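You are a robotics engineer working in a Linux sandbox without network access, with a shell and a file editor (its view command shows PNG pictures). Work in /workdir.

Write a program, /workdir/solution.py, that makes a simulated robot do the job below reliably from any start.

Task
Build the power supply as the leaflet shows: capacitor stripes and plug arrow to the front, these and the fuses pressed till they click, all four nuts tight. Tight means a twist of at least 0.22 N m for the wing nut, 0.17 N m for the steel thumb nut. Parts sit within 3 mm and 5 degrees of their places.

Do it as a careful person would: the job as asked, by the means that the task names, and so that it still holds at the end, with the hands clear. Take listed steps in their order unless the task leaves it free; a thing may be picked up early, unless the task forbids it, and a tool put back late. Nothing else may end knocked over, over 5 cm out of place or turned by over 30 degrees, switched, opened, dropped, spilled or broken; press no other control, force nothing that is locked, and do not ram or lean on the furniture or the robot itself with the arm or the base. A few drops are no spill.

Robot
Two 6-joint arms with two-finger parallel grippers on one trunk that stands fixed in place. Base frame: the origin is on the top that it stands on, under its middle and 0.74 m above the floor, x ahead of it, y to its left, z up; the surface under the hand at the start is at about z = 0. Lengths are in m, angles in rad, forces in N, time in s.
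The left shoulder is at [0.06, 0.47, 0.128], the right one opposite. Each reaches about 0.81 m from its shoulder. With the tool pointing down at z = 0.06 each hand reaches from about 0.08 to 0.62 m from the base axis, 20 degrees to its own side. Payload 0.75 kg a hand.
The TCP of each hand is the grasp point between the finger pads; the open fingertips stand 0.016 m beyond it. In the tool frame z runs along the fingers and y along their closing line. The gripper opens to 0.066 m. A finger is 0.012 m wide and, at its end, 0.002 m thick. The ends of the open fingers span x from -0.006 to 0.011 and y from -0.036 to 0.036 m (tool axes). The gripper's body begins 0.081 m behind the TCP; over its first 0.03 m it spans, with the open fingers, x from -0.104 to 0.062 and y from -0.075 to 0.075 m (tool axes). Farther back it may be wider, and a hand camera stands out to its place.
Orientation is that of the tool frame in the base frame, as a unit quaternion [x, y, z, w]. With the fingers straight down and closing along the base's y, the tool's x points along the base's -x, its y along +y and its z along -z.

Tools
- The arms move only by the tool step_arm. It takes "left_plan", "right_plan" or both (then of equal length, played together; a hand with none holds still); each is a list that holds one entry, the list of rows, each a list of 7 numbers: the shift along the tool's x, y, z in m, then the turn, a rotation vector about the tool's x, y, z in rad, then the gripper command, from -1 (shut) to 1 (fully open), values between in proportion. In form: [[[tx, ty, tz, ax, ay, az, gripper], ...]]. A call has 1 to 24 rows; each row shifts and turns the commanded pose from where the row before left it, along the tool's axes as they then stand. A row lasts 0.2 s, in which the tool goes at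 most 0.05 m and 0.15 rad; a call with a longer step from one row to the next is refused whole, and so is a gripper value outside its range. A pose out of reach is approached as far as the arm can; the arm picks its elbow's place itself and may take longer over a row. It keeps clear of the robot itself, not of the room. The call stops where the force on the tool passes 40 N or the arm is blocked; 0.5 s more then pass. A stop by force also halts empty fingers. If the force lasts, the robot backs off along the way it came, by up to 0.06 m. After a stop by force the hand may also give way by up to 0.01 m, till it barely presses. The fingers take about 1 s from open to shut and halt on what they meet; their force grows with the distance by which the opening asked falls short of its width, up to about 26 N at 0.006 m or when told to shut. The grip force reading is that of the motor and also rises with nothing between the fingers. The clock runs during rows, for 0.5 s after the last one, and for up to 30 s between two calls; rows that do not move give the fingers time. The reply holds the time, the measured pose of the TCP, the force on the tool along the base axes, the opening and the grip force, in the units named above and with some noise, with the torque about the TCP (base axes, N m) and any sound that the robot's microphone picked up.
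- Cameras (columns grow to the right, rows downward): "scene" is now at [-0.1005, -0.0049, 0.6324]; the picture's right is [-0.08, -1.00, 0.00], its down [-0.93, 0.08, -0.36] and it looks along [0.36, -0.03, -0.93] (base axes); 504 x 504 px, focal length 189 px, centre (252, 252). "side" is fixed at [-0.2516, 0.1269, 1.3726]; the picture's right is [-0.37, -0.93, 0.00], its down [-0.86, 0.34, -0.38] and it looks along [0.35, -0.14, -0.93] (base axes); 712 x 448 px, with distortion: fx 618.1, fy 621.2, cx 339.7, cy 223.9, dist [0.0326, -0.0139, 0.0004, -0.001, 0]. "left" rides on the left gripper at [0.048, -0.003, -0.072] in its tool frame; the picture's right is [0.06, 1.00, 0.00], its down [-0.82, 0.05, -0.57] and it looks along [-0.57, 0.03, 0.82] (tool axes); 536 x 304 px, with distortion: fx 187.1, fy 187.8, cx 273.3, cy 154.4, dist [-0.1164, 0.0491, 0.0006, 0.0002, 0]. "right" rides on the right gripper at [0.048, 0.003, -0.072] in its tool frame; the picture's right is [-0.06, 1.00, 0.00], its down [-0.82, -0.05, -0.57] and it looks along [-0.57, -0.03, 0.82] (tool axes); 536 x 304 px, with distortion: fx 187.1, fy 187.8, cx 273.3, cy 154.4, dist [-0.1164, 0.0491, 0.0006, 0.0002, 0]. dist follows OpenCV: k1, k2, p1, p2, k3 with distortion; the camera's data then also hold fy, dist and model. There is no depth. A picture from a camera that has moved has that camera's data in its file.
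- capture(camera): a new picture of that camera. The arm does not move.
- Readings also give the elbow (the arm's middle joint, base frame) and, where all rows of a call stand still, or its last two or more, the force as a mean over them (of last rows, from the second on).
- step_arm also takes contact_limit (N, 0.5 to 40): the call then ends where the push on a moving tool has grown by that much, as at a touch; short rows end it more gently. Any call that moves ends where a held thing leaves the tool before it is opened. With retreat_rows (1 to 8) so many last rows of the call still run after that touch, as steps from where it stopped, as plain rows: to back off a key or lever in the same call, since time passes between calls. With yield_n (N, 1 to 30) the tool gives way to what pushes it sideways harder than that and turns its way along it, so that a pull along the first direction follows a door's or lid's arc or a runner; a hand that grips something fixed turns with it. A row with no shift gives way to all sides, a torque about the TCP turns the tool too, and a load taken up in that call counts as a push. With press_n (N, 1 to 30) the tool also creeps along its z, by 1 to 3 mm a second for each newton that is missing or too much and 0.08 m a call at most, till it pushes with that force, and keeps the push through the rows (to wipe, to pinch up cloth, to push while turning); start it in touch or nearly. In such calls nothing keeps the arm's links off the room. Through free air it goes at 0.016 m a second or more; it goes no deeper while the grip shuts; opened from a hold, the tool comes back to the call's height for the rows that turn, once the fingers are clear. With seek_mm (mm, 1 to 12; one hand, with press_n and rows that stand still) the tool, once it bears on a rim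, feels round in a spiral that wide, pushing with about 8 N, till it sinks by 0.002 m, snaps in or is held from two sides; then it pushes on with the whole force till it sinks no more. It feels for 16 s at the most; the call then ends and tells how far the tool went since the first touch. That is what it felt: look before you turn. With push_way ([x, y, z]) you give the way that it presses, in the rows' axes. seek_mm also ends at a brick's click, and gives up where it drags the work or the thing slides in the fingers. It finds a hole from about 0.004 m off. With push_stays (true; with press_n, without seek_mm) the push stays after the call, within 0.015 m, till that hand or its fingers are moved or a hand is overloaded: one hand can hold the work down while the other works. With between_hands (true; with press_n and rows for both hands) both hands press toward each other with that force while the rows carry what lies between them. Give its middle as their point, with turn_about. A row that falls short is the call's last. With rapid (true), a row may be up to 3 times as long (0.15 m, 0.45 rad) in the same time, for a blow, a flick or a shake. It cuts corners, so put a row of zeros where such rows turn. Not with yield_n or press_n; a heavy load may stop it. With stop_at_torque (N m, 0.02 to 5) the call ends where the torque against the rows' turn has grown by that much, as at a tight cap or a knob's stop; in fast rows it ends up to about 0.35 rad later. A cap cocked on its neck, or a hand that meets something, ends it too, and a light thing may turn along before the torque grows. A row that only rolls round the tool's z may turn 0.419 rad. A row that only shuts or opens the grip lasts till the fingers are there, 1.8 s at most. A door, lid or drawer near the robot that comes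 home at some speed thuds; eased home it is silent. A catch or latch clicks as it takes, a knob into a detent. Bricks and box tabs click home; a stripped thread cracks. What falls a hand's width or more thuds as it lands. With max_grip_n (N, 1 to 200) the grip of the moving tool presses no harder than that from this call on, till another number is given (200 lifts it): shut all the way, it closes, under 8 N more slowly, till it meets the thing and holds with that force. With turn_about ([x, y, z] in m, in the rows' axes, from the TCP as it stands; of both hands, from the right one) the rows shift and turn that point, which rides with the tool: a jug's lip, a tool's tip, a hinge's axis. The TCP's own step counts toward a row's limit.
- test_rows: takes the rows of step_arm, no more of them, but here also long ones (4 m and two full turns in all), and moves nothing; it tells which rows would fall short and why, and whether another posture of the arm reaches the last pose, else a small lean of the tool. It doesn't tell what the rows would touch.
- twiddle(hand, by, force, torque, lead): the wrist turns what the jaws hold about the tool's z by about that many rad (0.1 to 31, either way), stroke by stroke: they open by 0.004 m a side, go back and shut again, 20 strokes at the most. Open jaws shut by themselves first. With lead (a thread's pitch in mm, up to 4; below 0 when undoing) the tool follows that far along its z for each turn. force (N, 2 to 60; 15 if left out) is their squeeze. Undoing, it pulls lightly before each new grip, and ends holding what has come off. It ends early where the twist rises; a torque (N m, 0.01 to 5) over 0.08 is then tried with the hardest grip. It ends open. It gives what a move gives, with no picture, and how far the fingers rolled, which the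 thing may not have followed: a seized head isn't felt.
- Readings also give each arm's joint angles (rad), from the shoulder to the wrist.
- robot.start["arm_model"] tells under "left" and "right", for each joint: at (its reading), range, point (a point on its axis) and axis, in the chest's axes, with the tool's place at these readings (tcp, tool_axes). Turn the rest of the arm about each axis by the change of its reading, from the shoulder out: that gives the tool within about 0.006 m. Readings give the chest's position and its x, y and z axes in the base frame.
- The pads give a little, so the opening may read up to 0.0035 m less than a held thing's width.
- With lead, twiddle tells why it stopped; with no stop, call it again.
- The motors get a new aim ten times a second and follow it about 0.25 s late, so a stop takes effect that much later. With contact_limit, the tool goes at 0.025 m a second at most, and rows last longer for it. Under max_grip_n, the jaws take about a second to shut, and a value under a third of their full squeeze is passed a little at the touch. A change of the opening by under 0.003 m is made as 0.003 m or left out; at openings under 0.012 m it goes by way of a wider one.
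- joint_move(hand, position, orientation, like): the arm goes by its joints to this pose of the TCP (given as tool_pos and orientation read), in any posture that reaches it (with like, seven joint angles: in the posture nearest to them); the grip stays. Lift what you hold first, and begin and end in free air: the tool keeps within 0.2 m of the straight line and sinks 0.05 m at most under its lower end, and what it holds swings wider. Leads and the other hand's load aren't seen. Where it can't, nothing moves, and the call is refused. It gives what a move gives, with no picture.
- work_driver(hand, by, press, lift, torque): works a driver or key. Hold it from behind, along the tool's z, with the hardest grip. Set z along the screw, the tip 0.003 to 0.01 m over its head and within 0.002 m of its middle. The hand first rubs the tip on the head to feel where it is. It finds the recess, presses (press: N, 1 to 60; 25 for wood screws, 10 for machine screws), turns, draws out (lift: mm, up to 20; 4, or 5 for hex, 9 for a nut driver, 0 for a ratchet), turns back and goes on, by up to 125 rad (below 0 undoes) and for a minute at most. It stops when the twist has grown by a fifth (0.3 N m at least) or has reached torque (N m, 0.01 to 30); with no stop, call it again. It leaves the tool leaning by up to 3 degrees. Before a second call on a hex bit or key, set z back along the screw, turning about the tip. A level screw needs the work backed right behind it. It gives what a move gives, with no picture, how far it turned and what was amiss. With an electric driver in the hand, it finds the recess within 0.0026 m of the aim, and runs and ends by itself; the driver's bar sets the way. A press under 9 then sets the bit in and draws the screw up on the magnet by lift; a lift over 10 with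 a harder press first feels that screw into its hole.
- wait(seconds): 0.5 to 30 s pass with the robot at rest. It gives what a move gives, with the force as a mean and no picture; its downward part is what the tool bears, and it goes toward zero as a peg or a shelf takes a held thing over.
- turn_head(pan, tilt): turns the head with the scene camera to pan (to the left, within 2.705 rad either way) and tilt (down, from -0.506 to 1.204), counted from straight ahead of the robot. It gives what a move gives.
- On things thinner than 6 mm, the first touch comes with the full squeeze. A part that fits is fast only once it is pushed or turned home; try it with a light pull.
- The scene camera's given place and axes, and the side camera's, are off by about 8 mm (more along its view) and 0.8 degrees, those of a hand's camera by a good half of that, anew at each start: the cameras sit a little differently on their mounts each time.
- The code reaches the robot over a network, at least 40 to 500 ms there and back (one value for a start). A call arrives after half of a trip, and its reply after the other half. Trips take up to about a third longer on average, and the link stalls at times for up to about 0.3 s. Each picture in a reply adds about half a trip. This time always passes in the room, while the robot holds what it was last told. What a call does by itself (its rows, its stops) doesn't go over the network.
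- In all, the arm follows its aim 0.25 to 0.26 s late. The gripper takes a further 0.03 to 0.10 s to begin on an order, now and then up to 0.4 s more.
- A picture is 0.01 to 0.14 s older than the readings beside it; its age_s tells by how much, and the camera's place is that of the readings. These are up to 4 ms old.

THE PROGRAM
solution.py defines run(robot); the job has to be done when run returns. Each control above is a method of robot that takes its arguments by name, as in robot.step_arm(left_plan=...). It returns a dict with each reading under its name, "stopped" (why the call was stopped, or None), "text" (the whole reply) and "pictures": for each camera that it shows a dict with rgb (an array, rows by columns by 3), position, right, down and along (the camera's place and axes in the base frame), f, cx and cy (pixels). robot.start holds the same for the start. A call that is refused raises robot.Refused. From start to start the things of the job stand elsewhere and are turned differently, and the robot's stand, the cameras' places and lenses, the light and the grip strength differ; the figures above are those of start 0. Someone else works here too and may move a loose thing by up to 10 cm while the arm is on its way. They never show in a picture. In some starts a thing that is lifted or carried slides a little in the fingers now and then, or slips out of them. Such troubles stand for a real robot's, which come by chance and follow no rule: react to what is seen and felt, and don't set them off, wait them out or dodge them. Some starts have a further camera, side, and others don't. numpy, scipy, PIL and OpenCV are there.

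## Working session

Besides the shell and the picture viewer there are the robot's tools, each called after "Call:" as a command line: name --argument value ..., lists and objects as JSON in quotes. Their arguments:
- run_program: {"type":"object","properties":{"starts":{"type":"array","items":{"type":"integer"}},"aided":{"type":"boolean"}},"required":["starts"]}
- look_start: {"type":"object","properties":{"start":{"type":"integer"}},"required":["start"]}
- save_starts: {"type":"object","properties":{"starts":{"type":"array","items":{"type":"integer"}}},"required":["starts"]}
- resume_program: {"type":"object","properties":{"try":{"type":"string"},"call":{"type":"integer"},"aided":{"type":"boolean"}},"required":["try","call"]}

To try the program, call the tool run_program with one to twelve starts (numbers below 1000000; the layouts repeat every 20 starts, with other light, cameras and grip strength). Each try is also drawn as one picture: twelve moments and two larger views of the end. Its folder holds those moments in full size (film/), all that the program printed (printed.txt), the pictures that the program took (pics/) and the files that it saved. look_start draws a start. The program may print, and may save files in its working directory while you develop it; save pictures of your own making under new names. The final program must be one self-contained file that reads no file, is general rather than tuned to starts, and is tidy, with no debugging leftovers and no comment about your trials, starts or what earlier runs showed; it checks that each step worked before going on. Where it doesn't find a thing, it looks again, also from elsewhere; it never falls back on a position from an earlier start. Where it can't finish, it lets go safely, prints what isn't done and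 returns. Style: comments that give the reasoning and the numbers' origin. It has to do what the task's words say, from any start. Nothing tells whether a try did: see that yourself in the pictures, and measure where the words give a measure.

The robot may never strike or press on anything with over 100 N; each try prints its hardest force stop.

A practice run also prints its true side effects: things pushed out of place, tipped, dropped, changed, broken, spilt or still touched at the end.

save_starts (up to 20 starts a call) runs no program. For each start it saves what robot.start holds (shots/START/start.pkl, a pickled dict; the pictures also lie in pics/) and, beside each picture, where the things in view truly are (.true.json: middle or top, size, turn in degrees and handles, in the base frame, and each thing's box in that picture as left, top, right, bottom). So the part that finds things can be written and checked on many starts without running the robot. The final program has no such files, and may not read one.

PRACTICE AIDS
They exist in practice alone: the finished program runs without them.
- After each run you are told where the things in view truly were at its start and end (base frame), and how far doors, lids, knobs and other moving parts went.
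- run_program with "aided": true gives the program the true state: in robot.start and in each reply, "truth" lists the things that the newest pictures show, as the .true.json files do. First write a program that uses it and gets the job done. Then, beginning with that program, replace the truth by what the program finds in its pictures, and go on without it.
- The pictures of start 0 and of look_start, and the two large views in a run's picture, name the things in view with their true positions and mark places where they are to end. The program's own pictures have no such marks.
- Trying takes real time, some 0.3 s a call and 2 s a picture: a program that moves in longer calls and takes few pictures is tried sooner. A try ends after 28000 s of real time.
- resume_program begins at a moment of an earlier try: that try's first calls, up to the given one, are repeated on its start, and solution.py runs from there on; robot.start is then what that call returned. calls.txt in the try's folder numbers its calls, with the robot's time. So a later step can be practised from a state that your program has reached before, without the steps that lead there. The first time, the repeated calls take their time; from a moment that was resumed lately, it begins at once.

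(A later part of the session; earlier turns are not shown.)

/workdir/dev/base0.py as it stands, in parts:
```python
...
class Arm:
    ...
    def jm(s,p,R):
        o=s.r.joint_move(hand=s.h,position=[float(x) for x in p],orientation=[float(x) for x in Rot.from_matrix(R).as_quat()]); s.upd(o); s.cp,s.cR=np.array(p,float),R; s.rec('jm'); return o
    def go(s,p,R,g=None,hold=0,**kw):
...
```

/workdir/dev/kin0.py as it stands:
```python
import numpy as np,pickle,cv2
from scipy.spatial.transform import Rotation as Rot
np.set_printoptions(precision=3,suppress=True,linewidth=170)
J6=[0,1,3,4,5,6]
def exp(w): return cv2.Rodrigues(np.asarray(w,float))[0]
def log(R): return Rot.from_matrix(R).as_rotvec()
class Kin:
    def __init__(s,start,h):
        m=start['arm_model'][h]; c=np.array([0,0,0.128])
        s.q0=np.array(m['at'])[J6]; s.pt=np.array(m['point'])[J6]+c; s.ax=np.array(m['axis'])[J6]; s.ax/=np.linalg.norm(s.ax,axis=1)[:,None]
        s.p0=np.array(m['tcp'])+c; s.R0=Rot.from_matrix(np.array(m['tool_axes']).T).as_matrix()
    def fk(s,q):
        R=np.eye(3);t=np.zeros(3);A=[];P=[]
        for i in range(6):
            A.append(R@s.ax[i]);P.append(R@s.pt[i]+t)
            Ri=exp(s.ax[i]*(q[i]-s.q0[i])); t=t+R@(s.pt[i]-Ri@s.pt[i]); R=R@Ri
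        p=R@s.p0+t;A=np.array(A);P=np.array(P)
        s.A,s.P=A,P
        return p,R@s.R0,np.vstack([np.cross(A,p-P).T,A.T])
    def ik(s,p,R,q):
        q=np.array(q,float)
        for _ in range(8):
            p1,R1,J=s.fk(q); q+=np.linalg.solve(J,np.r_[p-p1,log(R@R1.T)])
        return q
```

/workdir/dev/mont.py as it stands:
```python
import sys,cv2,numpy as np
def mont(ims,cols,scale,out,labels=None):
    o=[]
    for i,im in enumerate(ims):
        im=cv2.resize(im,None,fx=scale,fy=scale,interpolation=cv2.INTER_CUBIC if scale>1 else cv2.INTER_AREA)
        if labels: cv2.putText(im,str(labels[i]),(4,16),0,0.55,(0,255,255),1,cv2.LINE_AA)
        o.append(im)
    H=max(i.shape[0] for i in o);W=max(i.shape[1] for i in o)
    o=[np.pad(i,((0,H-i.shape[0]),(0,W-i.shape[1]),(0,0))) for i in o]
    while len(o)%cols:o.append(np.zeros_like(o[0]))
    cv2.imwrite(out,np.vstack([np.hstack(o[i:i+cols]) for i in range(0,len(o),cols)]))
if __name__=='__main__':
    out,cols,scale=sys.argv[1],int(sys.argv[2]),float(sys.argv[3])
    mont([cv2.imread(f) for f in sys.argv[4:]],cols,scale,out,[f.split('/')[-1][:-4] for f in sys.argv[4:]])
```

```bash
cd /workdir && cat > /tmp/a.py <<'EOF'
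import sys;sys.path.insert(0,'/workdir/dev')
from kin0 import *
np.set_printoptions(precision=1)
for s,h,n in((0,'left',36),(3,'right',14)):
    st,L=pickle.load(open(f'/workdir/runs/005_start{s}/log.pkl','rb'))
    k=0
    for e in L:
        if e['h']!=h or e['kind']=='cap':continue
        o=e['o'];k+=1
        if k>n:break
        extra=[l for l in o['text'].split('\n') if not l.startswith(('left_','right_','chest','head','time'))]
        print(e['kind'],e['cp']*1e3,(o[h+'_tool_pos']-e['cp'])*1e3,np.degrees(log(Rot.from_quat(o[h+'_orientation']).as_matrix()@e['cR'].T)),o[h+'_contact_force'],o['time_s'],[x for x in extra if 'joints allow' not in x])
EOF
python3 /tmp/a.py
```

```text
jm [270. 270. 200.] [ 1.6  0.5 -5.4] [ 1.   0.9 -0.1] [2.3, -1.6, 1.0] 1.4 []
go [270.   0. 160.] [-0.6  2.4 -7.1] [ 0.9  0.3 -0.3] [-2.7, 5.9, -1.7] 5.4 []
go [270.   0. 160.] [-0.6  2.4 -7.1] [ 0.9  0.3 -0.3] [-2.9, 5.2, -1.7] 6.4 []
go [270.   0. 160.] [-0.6  2.4 -7.1] [0.9 0.3 0. ] [-2.2, 4.8, -0.6] 7.7 []
go [270.   0. 160.] [-0.6  2.4 -7.1] [0.9 0.3 0. ] [-2.7, 5.0, -0.8] 9.0 []
go [270.   0. 160.] [-0.6  2.4 -7.1] [0.9 0.3 0. ] [-2.6, 4.2, -1.7] 10.3 []
go [270.   0. 160.] [-0.6  2.4 -7.1] [0.9 0.3 0. ] [-2.0, 4.3, -0.7] 11.6 []
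go [317.9 -50.  149.8] [-28.2  31.6  -3.3] [-2.3 -8.5  3.4] [-1.6, 2.7, -0.6] 12.7 ['left hand out of reach, approached as far as the arm can: row 2 (row 2: the arm is stretched; short by 0.018 m and 0.087 rad)']
go [236.6 -35.6 159.8] [-31.1  27.9 -30.1] [-1.1 -8.5  3. ] [-1.0, -1.7, -1.4] 14.9 []
go [282.8 -21.2 126.8] [-25.5  28.8  -8.4] [-3.  -8.9  3.5] [-2.2, 5.2, -1.0] 16.8 []
go [290.9  -6.8 108.7] [-23.8  26.8 -17.8] [-1.8 -8.3  3.6] [2.5, -5.4, -0.4] 18.9 []
go [239.3   7.6 149.3] [-28.4  26.2 -24.9] [-1.8 -8.8  3.1] [3.5, -6.3, 0.1] 21.6 []
go [232.7  22.  156.6] [-31.9  24.3 -26.5] [-1.8 -8.6  3.7] [1.5, -5.0, -0.1] 23.7 []
go [243.6  36.4 113.9] [-28.   24.  -23.9] [-2.1 -8.8  3. ] [2.0, -4.6, -0.5] 27.2 []
go [284.6  50.8 160.5] [-37.1  29.9 -13.3] [-3.  -8.8  3.4] [-2.5, 3.8, -1.0] 28.9 []
go [291.5  65.2 124.9] [-32.2  28.4 -12.1] [-2.7 -8.8  3.4] [-1.5, 3.3, -1.0] 32.8 []
go [241.7  79.6 169.1] [-37.4  26.1 -26.3] [-2.3 -8.6  3.1] [1.0, -4.6, 0.2] 34.7 []
go [252.5  94.  118.1] [-30.8  23.5 -15.8] [-3.4 -9.1  3.2] [-0.3, -0.7, 1.2] 38.0 []
go [235.5 108.4 124.4] [-31.1  22.4 -26.5] [-2.8 -8.9  3.2] [1.4, -4.7, -1.2] 39.5 []
go [244.3 122.8 105.6] [-29.5  23.9 -25.6] [-2.1 -8.7  3.2] [1.2, -3.2, -0.5] 43.0 []
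go [317.4 137.2 107. ] [-34.   29.  -12.2] [-3.1 -8.8  3.2] [-2.0, 2.1, -1.0] 45.5 []
go [280.2 151.6 152.5] [-39.9  30.2 -25.7] [-1.9 -8.4  3.2] [0.5, -1.0, -2.2] 48.5 []
go [285.9 166.  135.1] [-38.3  26.5 -21.2] [-2.3 -8.8  3. ] [2.0, -3.2, -0.1] 51.4 []
go [260.1 180.4 155.8] [-40.7  26.  -25.3] [-2.7 -8.7  3.7] [0.6, -2.2, -0.6] 55.1 []
go [311.5 194.8 113.2] [-37.5  28.  -14.6] [-3.1 -9.1  3.4] [-0.1, 1.3, 0.4] 56.8 []
go [315.6 209.2 136. ] [-42.8  30.  -22.3] [-2.2 -8.3  3.5] [0.5, -0.9, -2.4] 59.9 []
go [261.8 223.6 155.9] [-42.   25.1 -27. ] [-2.8 -8.7  3.4] [1.5, -2.0, -0.2] 63.2 []
go [288.2 238.  108.4] [-36.9  25.2 -19.9] [-3.1 -9.   3.5] [0.6, -0.2, 0.8] 64.9 []
go [317.1 252.4 129.3] [-43.8  29.5 -18.9] [-3.1 -8.7  3.1] [-2.1, 1.4, -1.2] 66.6 []
go [241.5 266.8 165.8] [-46.6  24.5 -32.3] [-3.1 -8.9  3.1] [1.5, -2.1, 0.9] 68.7 []
go [322.9 281.2 169.7] [-53.4  31.3 -21.6] [-2.8 -8.4  3.5] [-2.7, 1.6, -1.3] 71.6 []
go [279.9 295.6 165.4] [-48.5  26.7 -27.5] [-3.2 -9.1  3.2] [2.6, -2.6, 0.3] 73.7 []
go [305.6 310.  106.6] [-40.9  25.9 -20.5] [-3.6 -9.   3.4] [0.8, 0.5, 2.0] 75.4 []
go [270. 200.  85.] [-31.9  26.8 -22.8] [-2.8 -8.8  3.6] [-1.2, 2.5, 0.6] 77.3 []
go [272. 200.  85.] [-33.1  25.5 -22.5] [-2.9 -9.   3.4] [-1.9, 2.0, -0.1] 78.4 []
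go [274. 200.  85.] [-33.   25.5 -21.8] [-3.  -9.   3.3] [-1.2, 2.5, 0.4] 79.5 []
jm [ 270. -270.  200.] [-0.2  1.5 -5.2] [-0.9  1.1 -0.1] [3.2, 2.8, 1.8] 3.8 []
go [270.  -0. 160.] [-1.1 -1.9 -8. ] [-0.9  0.5  0.1] [-2.2, -6.1, -1.9] 146.2 []
go [270.  -0. 160.] [-1.1 -1.9 -8. ] [-0.9  0.5  0.1] [-3.4, -6.6, -2.2] 147.4 []
go [270.  -0. 160.] [-1.1 -1.9 -8. ] [-0.9  0.5  0.1] [0.7, -0.2, 0.7] 149.4 []
go [270.  -0. 160.] [-1.1 -1.9 -8. ] [-0.9  0.5  0.1] [-0.5, 0.4, 1.0] 151.2 []
go [270.  -0. 160.] [-1.1 -1.9 -8. ] [-0.9  0.5  0.1] [-0.1, 0.0, 0.1] 153.3 []
go [270.  -0. 160.] [-1.1 -1.9 -8. ] [-0.9  0.5  0.1] [-0.3, -1.0, 0.6] 155.1 []
go [326.  50. 110.] [-1.1 -2.2 -8.9] [-0.9  0.6 -0.1] [-3.3, -8.1, -1.1] 157.7 []
go [284.7  35.6 144.6] [  0.1  -1.1 -21.4] [-2.5  1.  -0.1] [4.4, 10.1, 1.9] 160.7 []
go [252.5  21.2 116.2] [  0.5  -1.8 -19.2] [-2.1  0.8 -0.4] [3.3, 6.8, 0.0] 163.9 []
go [318.4   6.8 112.3] [-0.3 -1.7 -7.6] [-0.9  0.5  0.1] [-1.9, -5.0, -0.7] 167.2 []
go [293.6  -7.6 105.2] [ -0.6  -1.8 -19.4] [-1.9  1.1 -0.2] [4.2, 7.3, 0.3] 170.4 []
go [314.6 -22.  163.9] [ -0.2  -0.6 -21.3] [-2.4  1.2 -0.2] [-0.7, 1.2, -2.6] 172.9 []
go [318.6 -36.4 101.9] [-1.   0.4 -4.7] [-0.5  0.2 -0.4] [0.9, 1.3, 0.6] 175.9 []
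```

```bash
cd /workdir && cat > /tmp/a.py <<'EOF'
import sys;sys.path.insert(0,'/workdir/dev')
from kin0 import *
from mont import mont
ims=[];lab=[]
for s in range(4):
    st,L=pickle.load(open(f'/workdir/runs/005_start{s}/log.pkl','rb'))
    for h in('left','right'):
        e=[e for e in L if e['h']==h and e['kind']=='cap'][0]
        ims.append(np.ascontiguousarray(e['pic']['rgb'][::-1,::-1,::-1]));lab.append(f'{s}{h}')
        e=[e for e in L if e['h']==h and e['kind']=='cap'][33]
        ims.append(np.ascontiguousarray(e['pic']['rgb'][::-1,::-1,::-1]));lab.append(f'{s}{h}')
mont(ims,4,0.92,'/tmp/a.png',lab)
log=pickle.load(open('runs/004_start0/log.pkl','rb'))
g=lambda i:np.ascontiguousarray(log[i][1]['pictures'][log[i][0]]['rgb'][::-1,::-1,::-1])
z=lambda a:cv2.resize(a,None,fx=7,fy=7,interpolation=cv2.INTER_NEAREST)
cv2.imwrite('/tmp/b.png',np.hstack([z(g(6)[120:235,195:305]),z(g(5)[145:260,165:285])]))
EOF
python3 /tmp/a.py
```

```text
(no output)
```

View /tmp/a.png

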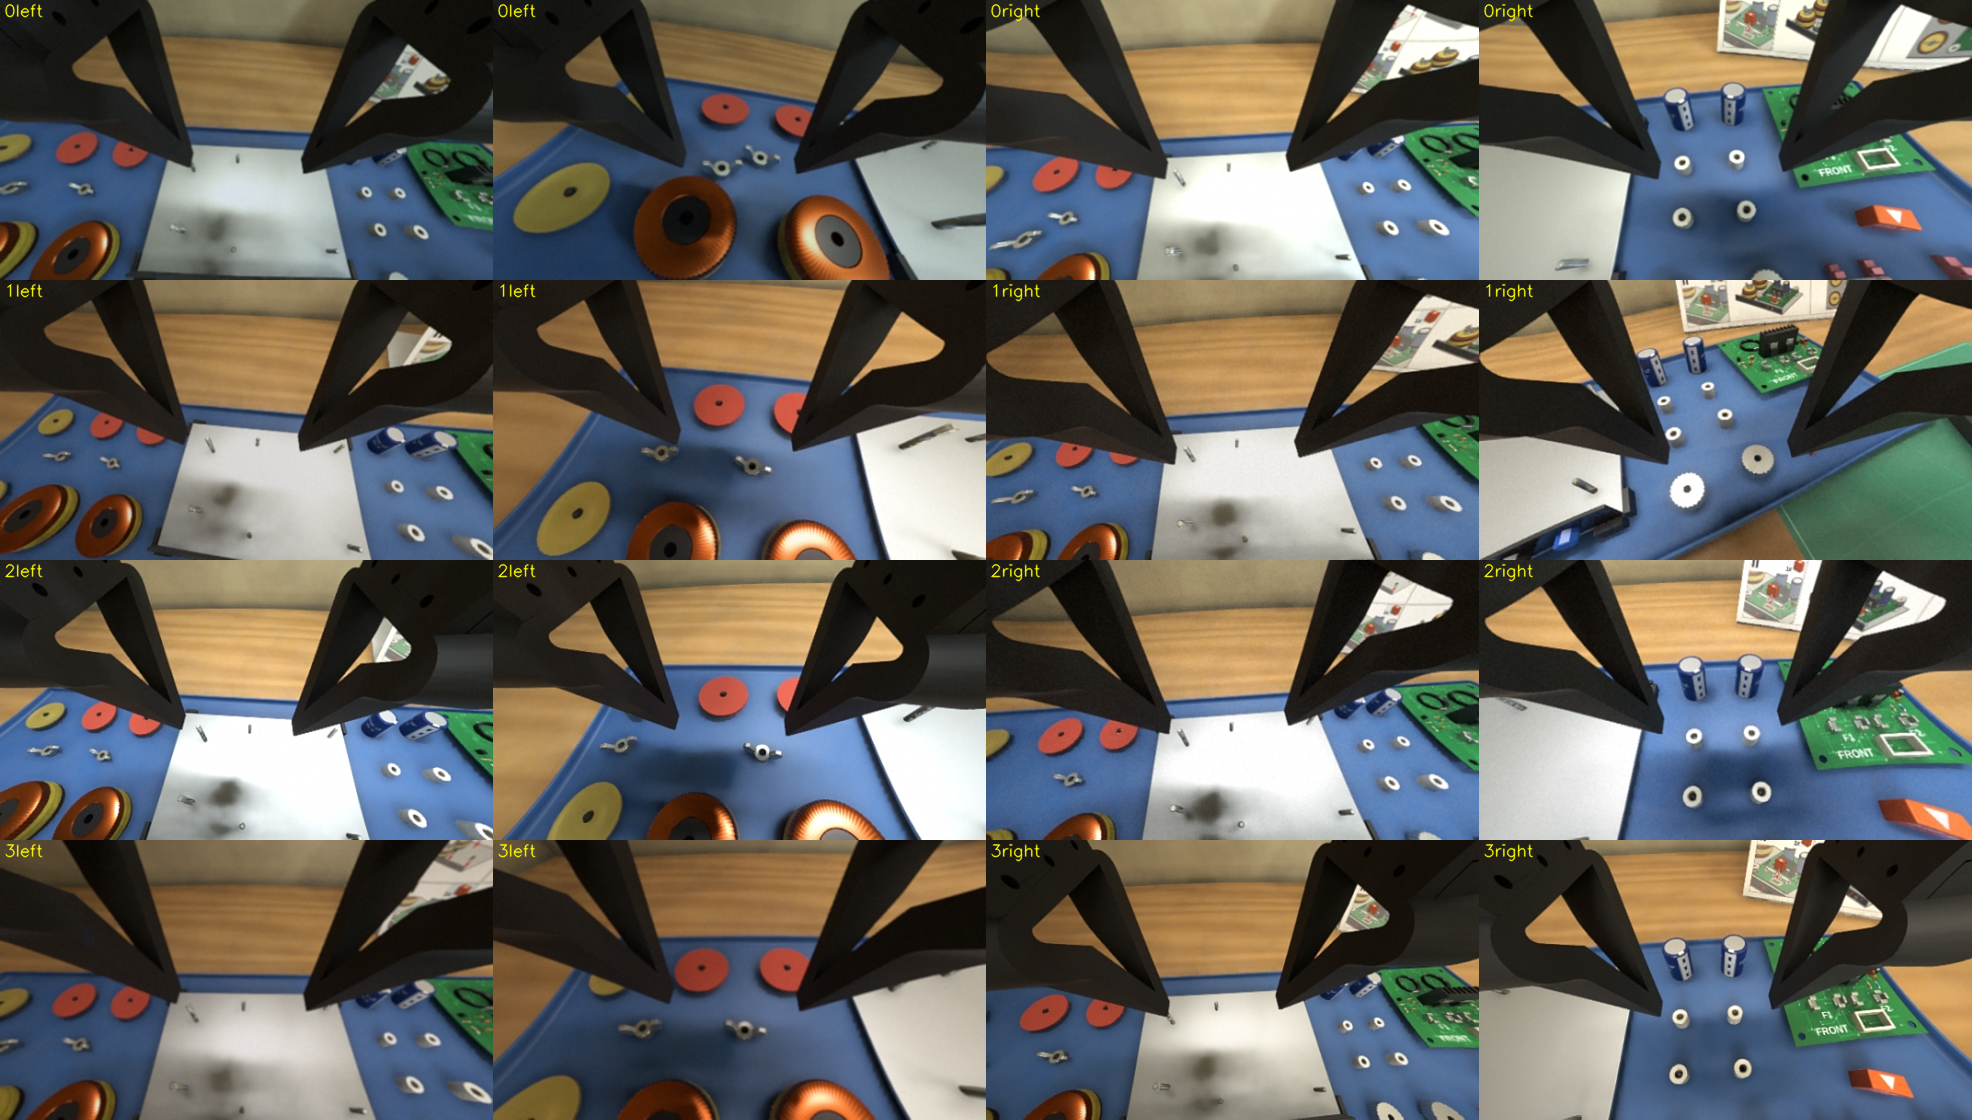

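View /tmp/b.png

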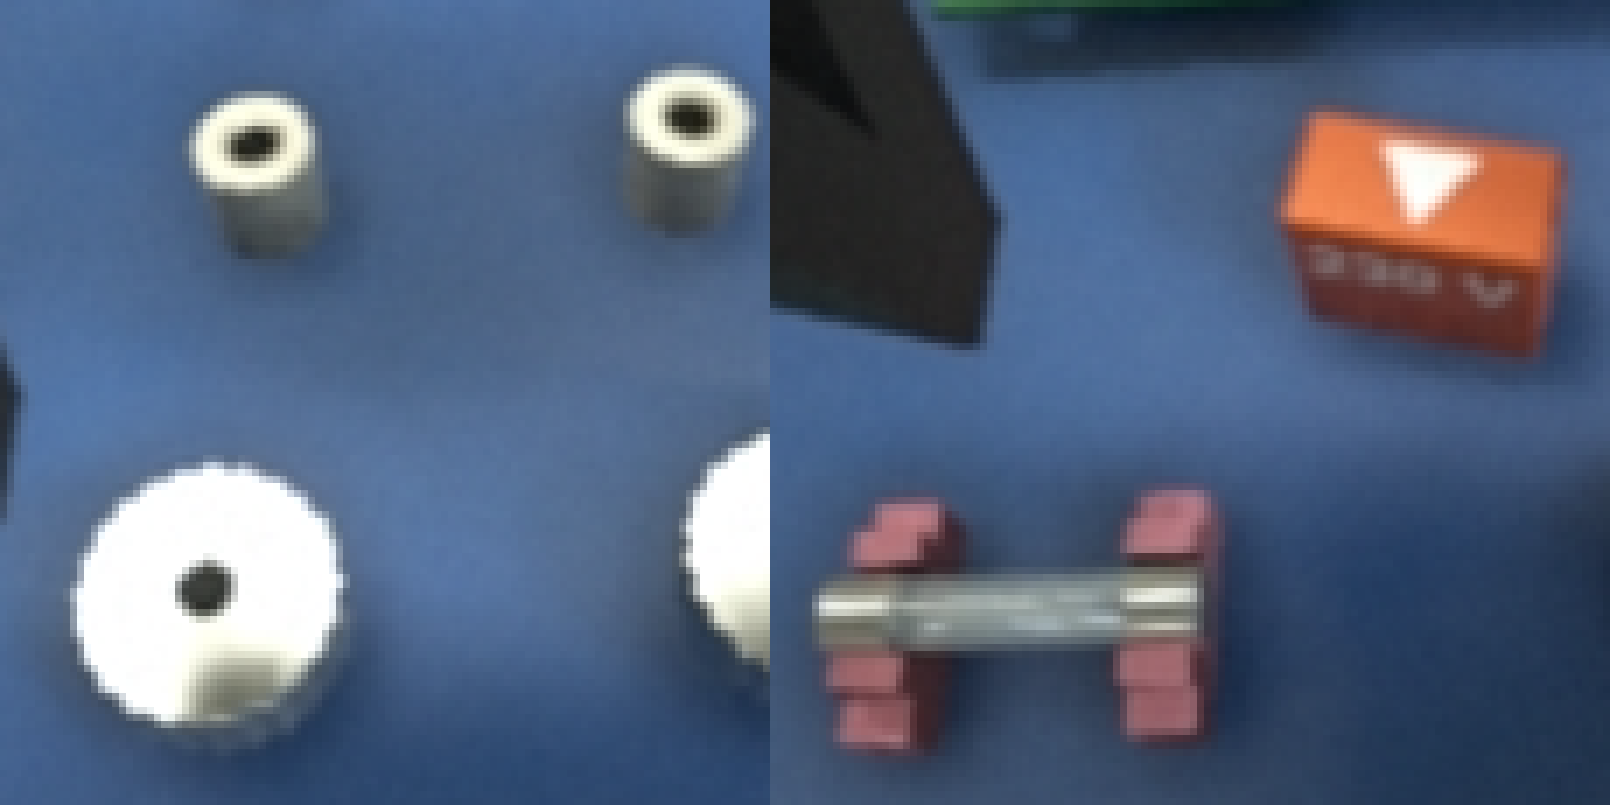

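```bash
cd /workdir && cat > /tmp/a.py <<'EOF'
import sys,json;sys.path.insert(0,'/workdir/dev')
from kin0 import *
# ortho mosaic from side cameras after PnP on truth boxes
acc={z:[] for z in(0.016,)}
X,Y=np.meshgrid(np.arange(0.40,0.12,-0.00045),np.arange(0.42,-0.43,-0.00045),indexing='ij')
for s in range(20):
    d=pickle.load(open(f'shots/{s}/start.pkl','rb'));c=d['pictures']['side']
    th=[t for t in json.load(open(f'shots/{s}/pics/000_side.true.json'))['things'] if 'box' in t and t['name'] not in('regulator board','wing nut')]
    P=np.array([t['centre'] for t in th]);U=np.array([[(t['box'][0]+t['box'][2])/2,(t['box'][1]+t['box'][3])/2] for t in th],float)
    K=np.array([[c['f'],0,c['cx']],[0,c['fy'],c['cy']],[0,0,1]]);D=np.array(c['dist'],float)
    R=np.array([c['right'],c['down'],c['along']]);rv=cv2.Rodrigues(R)[0];tv=-R@np.array(c['position'])
    ok,rv,tv,inl=cv2.solvePnPRansac(P,U,K,D,rv,tv.reshape(3,1),True,reprojectionError=1.2)
    for z in acc:
        uv=cv2.projectPoints(np.stack([X,Y,X*0+z],-1).reshape(-1,3),rv,tv,K,D)[0].reshape(*X.shape,2).astype(np.float32)
        acc[z].append(cv2.remap(c['rgb'],uv[...,0],uv[...,1],cv2.INTER_CUBIC))
im=np.median(acc[0.016],0).astype(np.uint8)[...,::-1].copy()
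for x in np.arange(0.14,0.40,0.02):
    r=int(round((0.40-x)/0.00045));cv2.putText(im,f'{x*1e3:.0f}',(0,r),0,0.4,(0,0,0));im[r,::6]=0
for y in np.arange(-0.42,0.42,0.02):
    r=int(round((0.42-y)/0.00045));cv2.putText(im,f'{y*1e3:.0f}',(r-12,12),0,0.4,(0,0,0));im[::6,r]=0
sm=[a[60:560,1260:1860,::-1] for a in acc[0.016][:14]]
sm=np.vstack([np.hstack(sm[:7]),np.hstack(sm[7:])]);sm=cv2.resize(sm,(im.shape[1],int(sm.shape[0]*im.shape[1]/sm.shape[1])),interpolation=cv2.INTER_AREA)
cv2.imwrite('/tmp/a.png',np.vstack([im,sm]))
EOF
python3 /tmp/a.py
```

```text
(no output)
```

View /tmp/a.png

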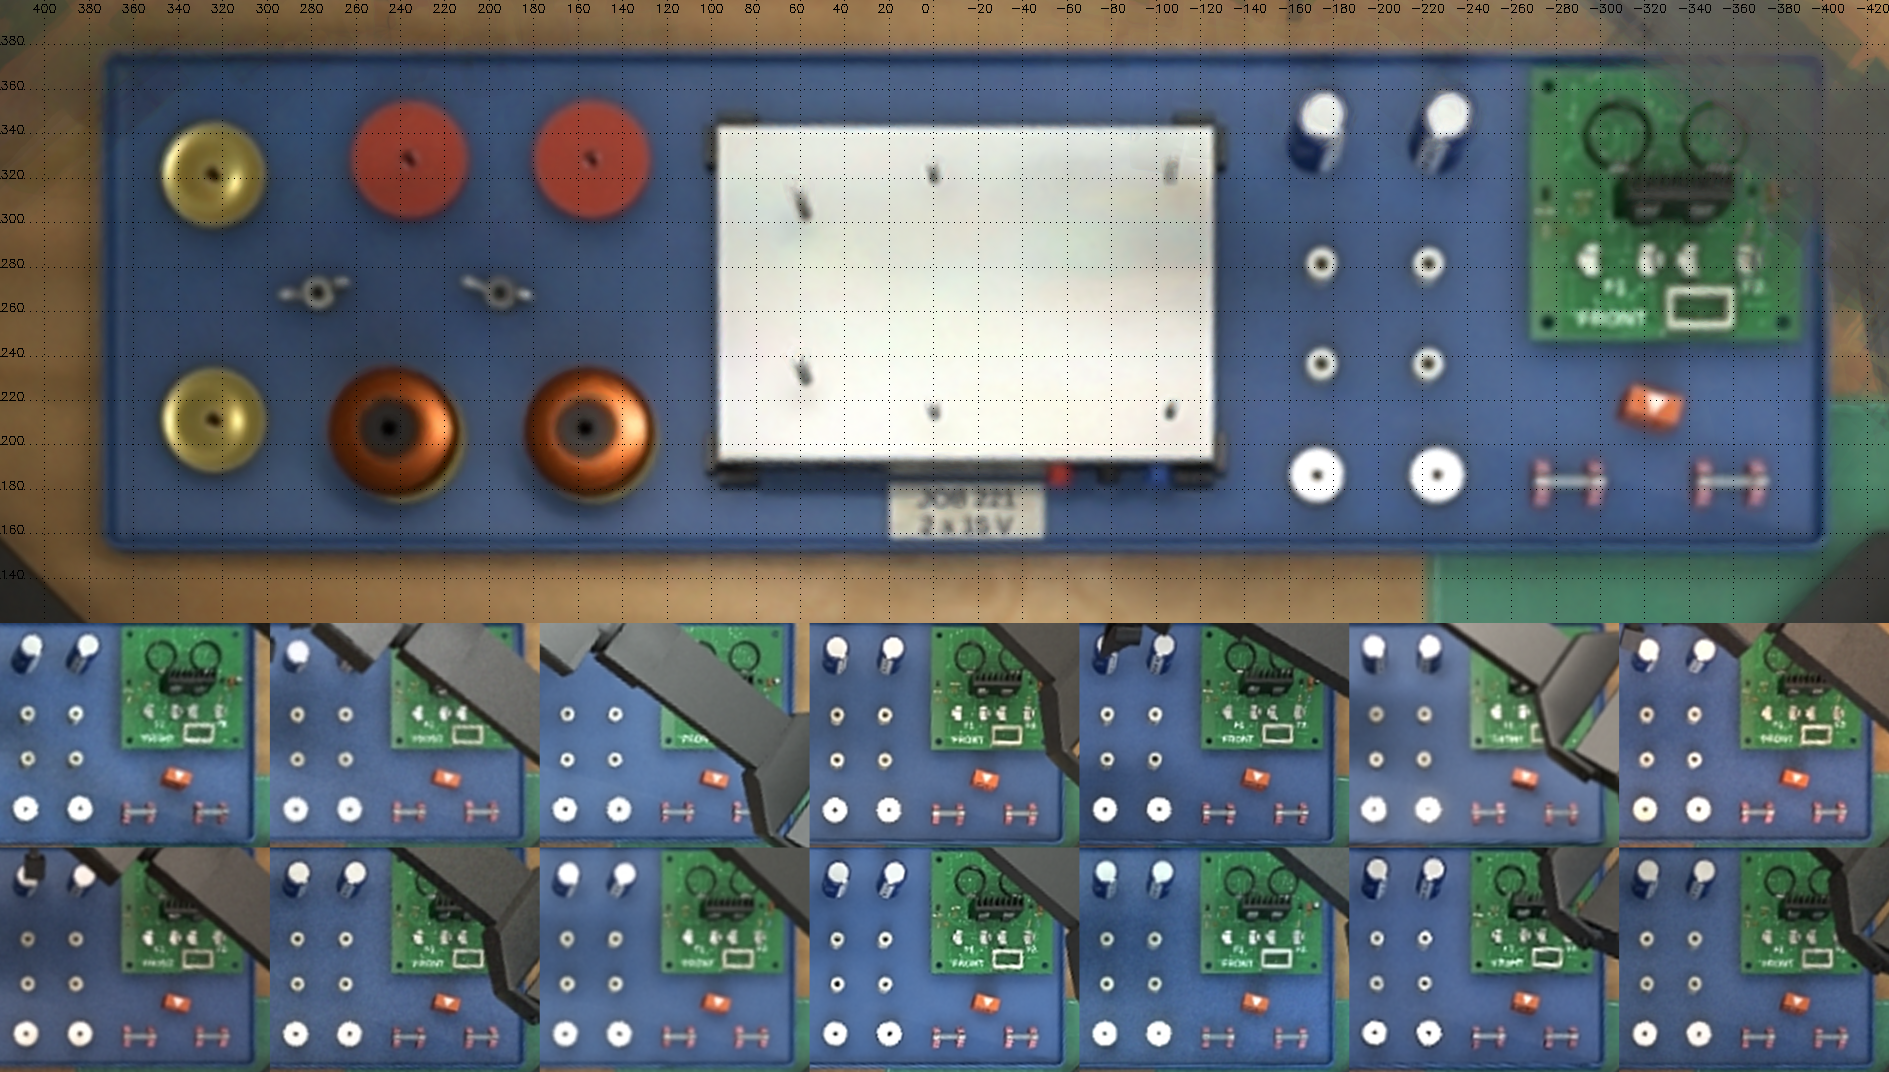

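```bash
cd /workdir && cat > dev/ba.py <<'EOF'
"""offline: edge based poses + geometry (mm)"""
import sys;sys.path.insert(0,'/workdir/dev')
from kin0 import *
FX,FY,CX,CY=187.1,187.8,273.3-.5,154.4-.5
K1,K2,P1,P2=-0.1164,0.0491,0.0006,0.0002
def proj(P,k=None):
    fx,fy,cx,cy,k1,k2=(FX,FY,CX,CY,K1,K2) if k is None else k
    z=np.maximum(P[...,2],1e-3);x=P[...,0]/z;y=P[...,1]/z;r=x*x+y*y;d=1+k1*r+k2*r*r
    return np.stack([fx*(x*d+2*P1*x*y+P2*(r+2*x*x))+cx,fy*(y*d+P1*(r+2*y*y)+2*P2*x*y)+cy],-1)
def unproj(u):
    x=cv2.undistortPointsIter(np.array(u,float).reshape(-1,1,2),np.array([[FX,0,CX],[0,FY,CY],[0,0,1]]),np.array([K1,K2,P1,P2,0]),None,None,(3,30,1e-9)).reshape(-1,2)
    return np.c_[x,np.ones(len(x))]
def campose(c):
    R=np.array([c['right'],c['down'],c['along']]).T;U,_,V=np.linalg.svd(R);return U@V,np.array(c['position'])*1e3
CUE=dict(warm=[.7,0,-.7],lum=[.58,.58,.58],dark=[-.58,-.58,-.58],red=[1,0,0],cold=[-.7,0,.7],green=[0,.6,-.8],g=[0,1,0],ng=[0,-1,0])
G0=dict(px0=191,px1=342,py0=-127,py1=97,pz=14,pz0=11,rpad=26,rdisc=23,rsp=6.5,rsph=3,rtn=12,rtnh=2.2,rtr=12,rtrh=3.5,rcap=10,
 bx0=246,bx1=368,by0=-391,by1=-269,bz=16.6,rbh=3,zpad=17,zsp=19,ztn=19,ztr=33,zcap=45,cap2y=-225,cap2x=337,tx0=151,tx1=376,ty0=-402,ty1=372,tz=10,zsph=19.1,ztnh=19.1,ztrh=33.1,bh=53)
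def seg(a,b,out,cue,only=None): return ('s',np.array(a,float),np.array(b,float),np.array(out,float),cue,only)
def circ(c,r,cue,only=None): return ('c',np.array(c,float),r,None,cue,only)
def model(g):
    class G: pass
    G=G();G.__dict__=g;M={}
    M['pl_back']=seg([G.px1,-103,G.pz],[G.px1,73,G.pz],[1,0,0],'red')
    M['pl_l']=seg([210,G.py1,G.pz],[318,G.py1,G.pz],[0,1,0],'red','back')
    M['pl_r']=seg([210,G.py0,G.pz],[318,G.py0,G.pz],[0,-1,0],'red','back')
    for i,y in enumerate((153,235)): M[f'pad{i}']=circ([327,y,G.zpad],G.rpad,'warm','back');M[f'padb{i}']=circ([327,y,G.zpad],G.rpad,'red','front')
    for i,x in enumerate((210,320)): M[f'disc{i}']=circ([x,323,G.zpad],G.rdisc,'warm','back');M[f'discb{i}']=circ([x,323,G.zpad],G.rdisc,'red','front')
    for i,y in enumerate((153,240)): M[f'tr{i}']=circ([203,y,G.ztr],G.rtr,'cold');M[f'trh{i}']=circ([203,y,G.ztrh],G.rtrh,'dark')
    for i,(x,y) in enumerate(((235,-223),(235,-175),(280,-223),(280,-175))): M[f'sp{i}']=circ([x,y,G.zsp],G.rsp,'lum');M[f'sph{i}']=circ([x,y,G.zsph],G.rsph,'dark')
    for i,y in enumerate((-173,-227)): M[f'tnh{i}']=circ([185,y,G.ztnh],G.rtnh,'dark')
    M['cap0']=circ([337,-173,G.zcap],G.rcap,'red');M['cap1']=circ([G.cap2x,G.cap2y,G.zcap],G.rcap,'red')
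    M['b_f']=seg([G.bx0,-388,G.bz],[G.bx0,-272,G.bz],[-1,0,0],'green','back');M['b_b']=seg([G.bx1,-388,G.bz],[G.bx1,-272,G.bz],[1,0,0],'green','back')
    M['b_l']=seg([249,G.by1,G.bz],[365,G.by1,G.bz],[0,1,0],'green','back');M['b_r']=seg([249,G.by0,G.bz],[365,G.by0,G.bz],[0,-1,0],'green','back')
    M['t_b']=seg([G.tx1,-390,G.tz],[G.tx1,360,G.tz],[1,0,0],'cold')
    M['t_l']=seg([165,G.ty1,G.tz],[365,G.ty1,G.tz],[0,1,0],'cold','back')
    return M
def geom(m,t):
    if m[0]=='s': d=m[2]-m[1];return m[1]+t[:,None]*d,np.tile(d/np.linalg.norm(d),(len(t),1)),np.tile(m[3],(len(t),1))
    N=np.c_[np.cos(t),np.sin(t),0*t];return m[1]+m[2]*N,np.c_[-N[:,1],N[:,0],0*t],N
def fingermask(im):
    v=cv2.GaussianBlur(im.max(2),(0,0),1);m=((v<62)&((im[...,2]-im[...,0])<16)).astype(np.uint8)
    m=cv2.morphologyEx(m,cv2.MORPH_OPEN,np.ones((3,3)))
    n,l=cv2.connectedComponents(m);k=np.unique(l[200:]);m=np.isin(l,k[k>0]).astype(np.uint8)
    return cv2.dilate(m,np.ones((9,9)))
def measure(im,mask,R,c,M,rng):
    out=[]
    for k,m in M.items():
        t=np.linspace(0,1,int(np.linalg.norm(m[2]-m[1])/3)+2) if m[0]=='s' else np.linspace(0,2*np.pi,int(12+m[2]*1.5),endpoint=False)
        P,T,N=geom(m,t);Pc=(P-c)@R;u=proj(Pc)
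        ok=(Pc[:,2]>20)&(u[:,0]>4)&(u[:,0]<531)&(u[:,1]>4)&(u[:,1]<299)&(np.linalg.norm(Pc,axis=1)<330)
        f=((c-P)*N).sum(1)
        if m[5]=='back':ok&=f<0
        if m[5]=='front':ok&=f>0
        ok[ok]&=mask[u[ok,1].astype(int),u[ok,0].astype(int)]==0
        if ok.sum()<5:continue
        t,Pc,u,T,N=t[ok],Pc[ok],u[ok],T[ok],N[ok]
        d=proj(Pc+.01*T@R)-u;n=np.c_[d[:,1],-d[:,0]];n/=np.linalg.norm(n,axis=1)[:,None];n*=np.sign(((proj(Pc+.01*N@R)-u)*n).sum(1))[:,None]
        s=np.arange(-rng-2,rng+2.01,.5);xy=(u[:,None]+n[:,None]*s[None,:,None]).astype(np.float32)
        pr=cv2.remap(im,xy[...,0],xy[...,1],cv2.INTER_CUBIC,borderMode=cv2.BORDER_REPLICATE)@np.array(CUE[m[4]],float)
        g=np.maximum(pr[:,:-2]-pr[:,2:],0);s=s[1:-1]
        j=np.argmax((g*np.exp(-.5*(s/rng)**2))[:,3:-3],1)+3;ii=np.arange(len(j))
        w=g[ii[:,None],j[:,None]+np.arange(-3,4)];pk=w.max(1);w=np.maximum(w-.4*pk[:,None],0)+1e-9
        e=(w*s[j[:,None]+np.arange(-3,4)]).sum(1)/w.sum(1);ok=pk>7
        if ok.sum()>=5: out.append((k,t[ok],(u+n*e[:,None])[ok],n[ok]))
    return out
def resid(obs,M,R,c,k=None):
    P=np.vstack([geom(M[o[0]],o[1])[0] for o in obs]);return ((proj((P-c)@R,k)-np.vstack([o[2] for o in obs]))*np.vstack([o[3] for o in obs])).sum(1)
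def jac(obs,M,R,c,k=None):
    P=np.vstack([geom(M[o[0]],o[1])[0] for o in obs]);n=np.vstack([o[3] for o in obs]);u=proj((P-c)@R,k)
    g=np.stack([((proj((P+e*.01-c)@R,k)-u)*n).sum(1)*100 for e in np.eye(3)],1)
    return ((u-np.vstack([o[2] for o in obs]))*n).sum(1),np.c_[-g,-np.cross(P-c,g)]
def fit(im,mask,R0,c0,M,S,rngs=(14,9,6,4,3,2,2)):
    R,c=R0.copy(),c0.copy();Si=np.linalg.inv(S)
    for rng in rngs:
        obs=measure(im,mask,R,c,M,rng)
        if not obs:return None
        for it in range(4):
            r,J=jac(obs,M,R,c);sg=rng/(2,3,5,6)[it];w=1/(1+(r/sg)**2)**2/sg**2/2
            x=np.r_[c-c0,log(R@R0.T)];H=J.T@(J*w[:,None])
            d=-np.linalg.solve(H+Si,J.T@(w*r)+Si@x);c=c+d[:3];R=exp(d[3:])@R
    r=resid(obs,M,R,c)
    return R,c,H,obs,(abs(r)<.6).sum(),len(r)
def draw(im,R,c,M,sc=2):
    o=cv2.resize(im.astype(np.uint8)[...,::-1],None,fx=sc,fy=sc,interpolation=cv2.INTER_CUBIC)
    for m in M.values():
        P=geom(m,np.linspace(0,1 if m[0]=='s' else 6.283,40))[0];Pc=(P-c)@R;u=(proj(Pc)+.5)*sc-.5
        for p in u[Pc[:,2]>20]:
            if 0<=p[0]<o.shape[1]-1 and 0<=p[1]<o.shape[0]-1:o[int(p[1]+.5),int(p[0]+.5)]=(255,0,255)
    return np.ascontiguousarray(o[::-1,::-1])
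class Cal:
    """kinematic error model"""
    def __init__(s,st,h):
        s.K=Kin(st,h);s.h=h
        R,c=campose(st['pictures'][h]);p=np.array(st[h+'_tool_pos'])*1e3;Rt=s.K.R0
        sg=1 if h=='left' else -1
        s.Rm=Rot.from_quat(st[h+'_orientation']).as_matrix().T@R;s.cm=Rot.from_quat(st[h+'_orientation']).as_matrix().T@(c-p)
    def q(s,e):
        R,c=campose(e['pic']);Rt=R@s.Rm.T;return s.K.ik((c-Rt@s.cm)/1e3,Rt,np.array(e['o'][s.h+'_joint angles'])[J6])
    def tau(s,q):
        p,R,J=s.K.fk(q);P,A=s.K.P,s.K.A
        ms=[(1,.8,P[1]*.3+P[2]*.7),(2,.5,(P[2]+P[4])/2),(3,.3,P[4]*.8+P[2]*.2),(4,.7,p-R[:,2]*.12)]
        return np.array([sum(m*9.81*np.cross(c-P[i],[0,0,-1])@A[i] for j,m,c in ms if j>=i) for i in range(6)])
    def pose(s,q,x,tau=None):
        if tau is None:tau=s.tau(q)
        p,R,J=s.K.fk(q+x[:6]+x[12:18]*tau)
        return R@exp(x[9:12])@s.Rm,p*1e3+R@(s.cm+x[6:9])
    def lin(s,q,x):
        tau=s.tau(q);R,c=s.pose(q,x,tau);J=[]
        for e in np.eye(len(x)):
            R1,c1=s.pose(q,x+e*1e-5,tau);J.append(np.r_[c1-c,log(R1@R.T)]*1e5)
        return R,c,np.array(J).T
SIG=np.r_[[.03]*6,[4]*3,[.01]*3,0,.004,.008,.03,.03,0]+1e-6
def track(path,h,M,verbose=False):
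    st,L=pickle.load(open(path,'rb'));C=Cal(st,h);x=np.zeros(18);S=np.diag(SIG**2);res=[]
    caps=[e for e in L if e['h']==h and e['kind']=='cap']
    Q=np.diag([1.5]*3+[.007]*3)**2
    for ps in range(2):
      res=[]
      for i,e in enumerate(caps if ps else caps[4:20]):
        im=e['pic']['rgb'].astype(np.float32);mask=fingermask(im);q=C.q(e);R,c,J=C.lin(q,x);Sp=J@S@J.T+Q
        if ps==0 and i<3:
            rg=np.random.default_rng(0);fs=[]
            for k in range(30 if i==0 else 8):
                d=rg.multivariate_normal(np.zeros(6),Sp)*.6;fs.append(fit(im,mask,exp(d[3:])@R,c+d[:3],M,Sp))
            f=max([f for f in fs if f],key=lambda f:f[4])
        else: f=fit(im,mask,R,c,M,Sp*4,(6,4,3,2,2) if ps==0 else (4,3,2,2))
        if f is None or f[4]<.5*f[5] or f[4]<50:
            if verbose:print('bad',ps,i,f and f[4:])
            continue
        if ps==0:
            Kg=S@J.T@np.linalg.inv(Sp+np.linalg.inv(f[2]+np.eye(6)*1e-6));x=x+Kg@np.r_[f[1]-c,log(f[0]@R.T)];S=S-Kg@J@S
        res.append(dict(i=i,R=f[0],c=f[1],H=f[2],obs=f[3],q=q,e=e,n=f[4:],C=C))
    print(path,h,len(res),len(caps),'inl',np.mean([r['n'][0]/r['n'][1] for r in res]).round(2),x[:6]*1e3,x[6:9],x[9:12]*1e3,x[13:17]*1e3,flush=True)
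    return res
EOF
cat > /tmp/a.py <<'EOF'
import sys;sys.path.insert(0,'/workdir/dev')
from ba import *
from mont import mont
np.set_printoptions(precision=1)
M=model(G0);A={}
for s in range(4):
    for h in('left','right'): A[s,h]=track(f'runs/005_start{s}/log.pkl',h,M,True)
pickle.dump(A,open('/tmp/A.pkl','wb'))
mont([draw(r['e']['pic']['rgb'],r['R'],r['c'],M,1.8) for r in (A[1,'left'][9],A[1,'left'][22],A[2,'right'][14],A[2,'right'][27])],2,1,'/tmp/a.png')
EOF
time python3 /tmp/a.py
```

```text
bad 0 12 (np.int64(80), 171)
bad 0 13 (np.int64(132), 281)
bad 1 16 (np.int64(80), 172)
bad 1 17 (np.int64(133), 280)
bad 1 21 (np.int64(155), 354)
bad 1 22 (np.int64(92), 203)
bad 1 25 (np.int64(127), 257)
bad 1 29 (np.int64(163), 343)
bad 1 31 (np.int64(127), 278)
bad 1 32 (np.int64(128), 284)
bad 1 33 (np.int64(129), 282)
bad 1 34 (np.int64(124), 279)
bad 1 35 (np.int64(97), 254)
bad 1 36 (np.int64(104), 256)
bad 1 37 (np.int64(129), 271)
bad 1 38 (np.int64(124), 279)
bad 1 39 (np.int64(131), 286)
bad 1 40 (np.int64(131), 287)
bad 1 41 (np.int64(131), 282)
bad 1 42 (np.int64(129), 285)
bad 1 43 (np.int64(132), 277)
bad 1 44 (np.int64(126), 282)
bad 1 45 (np.int64(124), 278)
bad 1 46 (np.int64(128), 276)
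bad 1 47 (np.int64(127), 284)
bad 1 48 (np.int64(130), 283)
bad 1 49 (np.int64(133), 289)
bad 1 50 (np.int64(126), 283)
bad 1 51 (np.int64(127), 284)
bad 1 52 (np.int64(128), 290)
bad 1 53 (np.int64(133), 290)
bad 1 54 (np.int64(135), 290)
bad 1 55 (np.int64(131), 295)
bad 1 56 (np.int64(133), 289)
bad 1 57 (np.int64(128), 287)
bad 1 58 (np.int64(118), 284)
runs/005_start0/log.pkl left 25 59 inl 0.65 [ -6.7  29.1 -38.   53.5 -17.6 -30. ] [ 3.1  5.4 -5.7] [20.2 -2.1 -0.4] [-3.3  7.  34.9 39.2]
runs/005_start0/log.pkl right 59 59 inl 0.67 [-3.2 28.  -1.4 11.5 -8.1 -4. ] [-3.5 -1.   1.8] [-7.8 -1.9 -0.1] [-2.7 -2.7  0.5 -9.6]
bad 1 20 (np.int64(152), 335)
bad 1 26 (np.int64(133), 269)
bad 1 27 (np.int64(123), 271)
bad 1 28 (np.int64(164), 351)
bad 1 31 (np.int64(110), 223)
bad 1 32 (np.int64(102), 222)
bad 1 40 (np.int64(90), 218)
bad 1 41 (np.int64(91), 217)
bad 1 42 (np.int64(90), 215)
bad 1 43 (np.int64(91), 214)
bad 1 44 (np.int64(93), 211)
bad 1 45 (np.int64(94), 211)
bad 1 46 (np.int64(92), 214)
bad 1 47 (np.int64(91), 214)
bad 1 50 (np.int64(90), 219)
bad 1 51 (np.int64(101), 238)
bad 1 58 (np.int64(108), 222)
runs/005_start1/log.pkl left 42 59 inl 0.62 [-46.2  64.3  -4.7  69.3  49.9  24.1] [  4.7   1.6 -11.4] [ 11.2 -12.9  -4.3] [ -3.9  -5.  -26.2 -39.3]
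runs/005_start1/log.pkl right 59 59 inl 0.65 [-19.8 -19.4  -5.5  84.  -19.9 -26.8] [-5.5  5.   4.1] [  0.5 -10.4  -6.6] [ 1.8  1.3  7.6 16.3]
bad 0 3 (np.int64(109), 243)
bad 0 15 (np.int64(163), 359)
bad 1 0 (np.int64(149), 321)
bad 1 19 (np.int64(160), 358)
bad 1 25 (np.int64(150), 326)
bad 1 27 (np.int64(167), 338)
runs/005_start2/log.pkl left 55 59 inl 0.64 [-10.9  72.7 -38.2  -1.3  52.4  32.6] [ 2.1 -2.5 -6.6] [  5.5 -10.1  -3.4] [ -3.7  -4.1 -15.6  -2.3]
bad 1 29 (np.int64(81), 194)
bad 1 30 (np.int64(116), 326)
runs/005_start2/log.pkl right 57 59 inl 0.69 [  0.9  44.2  11.8   4.7 -33.   15.6] [ 1.2  0.1 -6.8] [-1.4 -5.6 -0.3] [ -3.   -5.6   4.5 -22.3]
bad 1 5 (np.int64(132), 327)
bad 1 20 (np.int64(138), 316)
bad 1 26 (np.int64(158), 345)
bad 1 30 (np.int64(127), 311)
runs/005_start3/log.pkl left 55 59 inl 0.65 [ -8.9  90.7 -12.3   4.6   9.9 -40.5] [ 1.6  1.6 -2.7] [ 13.9 -15.4   2.9] [ -6.3  -4.9  -5.9 -44.7]
bad 1 25 (np.int64(113), 287)
bad 1 26 (np.int64(139), 384)
bad 1 27 (np.int64(108), 217)
bad 1 30 (np.int64(108), 254)
runs/005_start3/log.pkl right 55 59 inl 0.72 [-36.9  18.8   0.8  51.1  24.3 -24.7] [ 2.2 -1.  -9.7] [-2.6 -9.1 -2.1] [ -0.5  -3.3   1.5 -11.9]
real	1m42.370s
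user	1m13.401s
sys	0m1.094s
```

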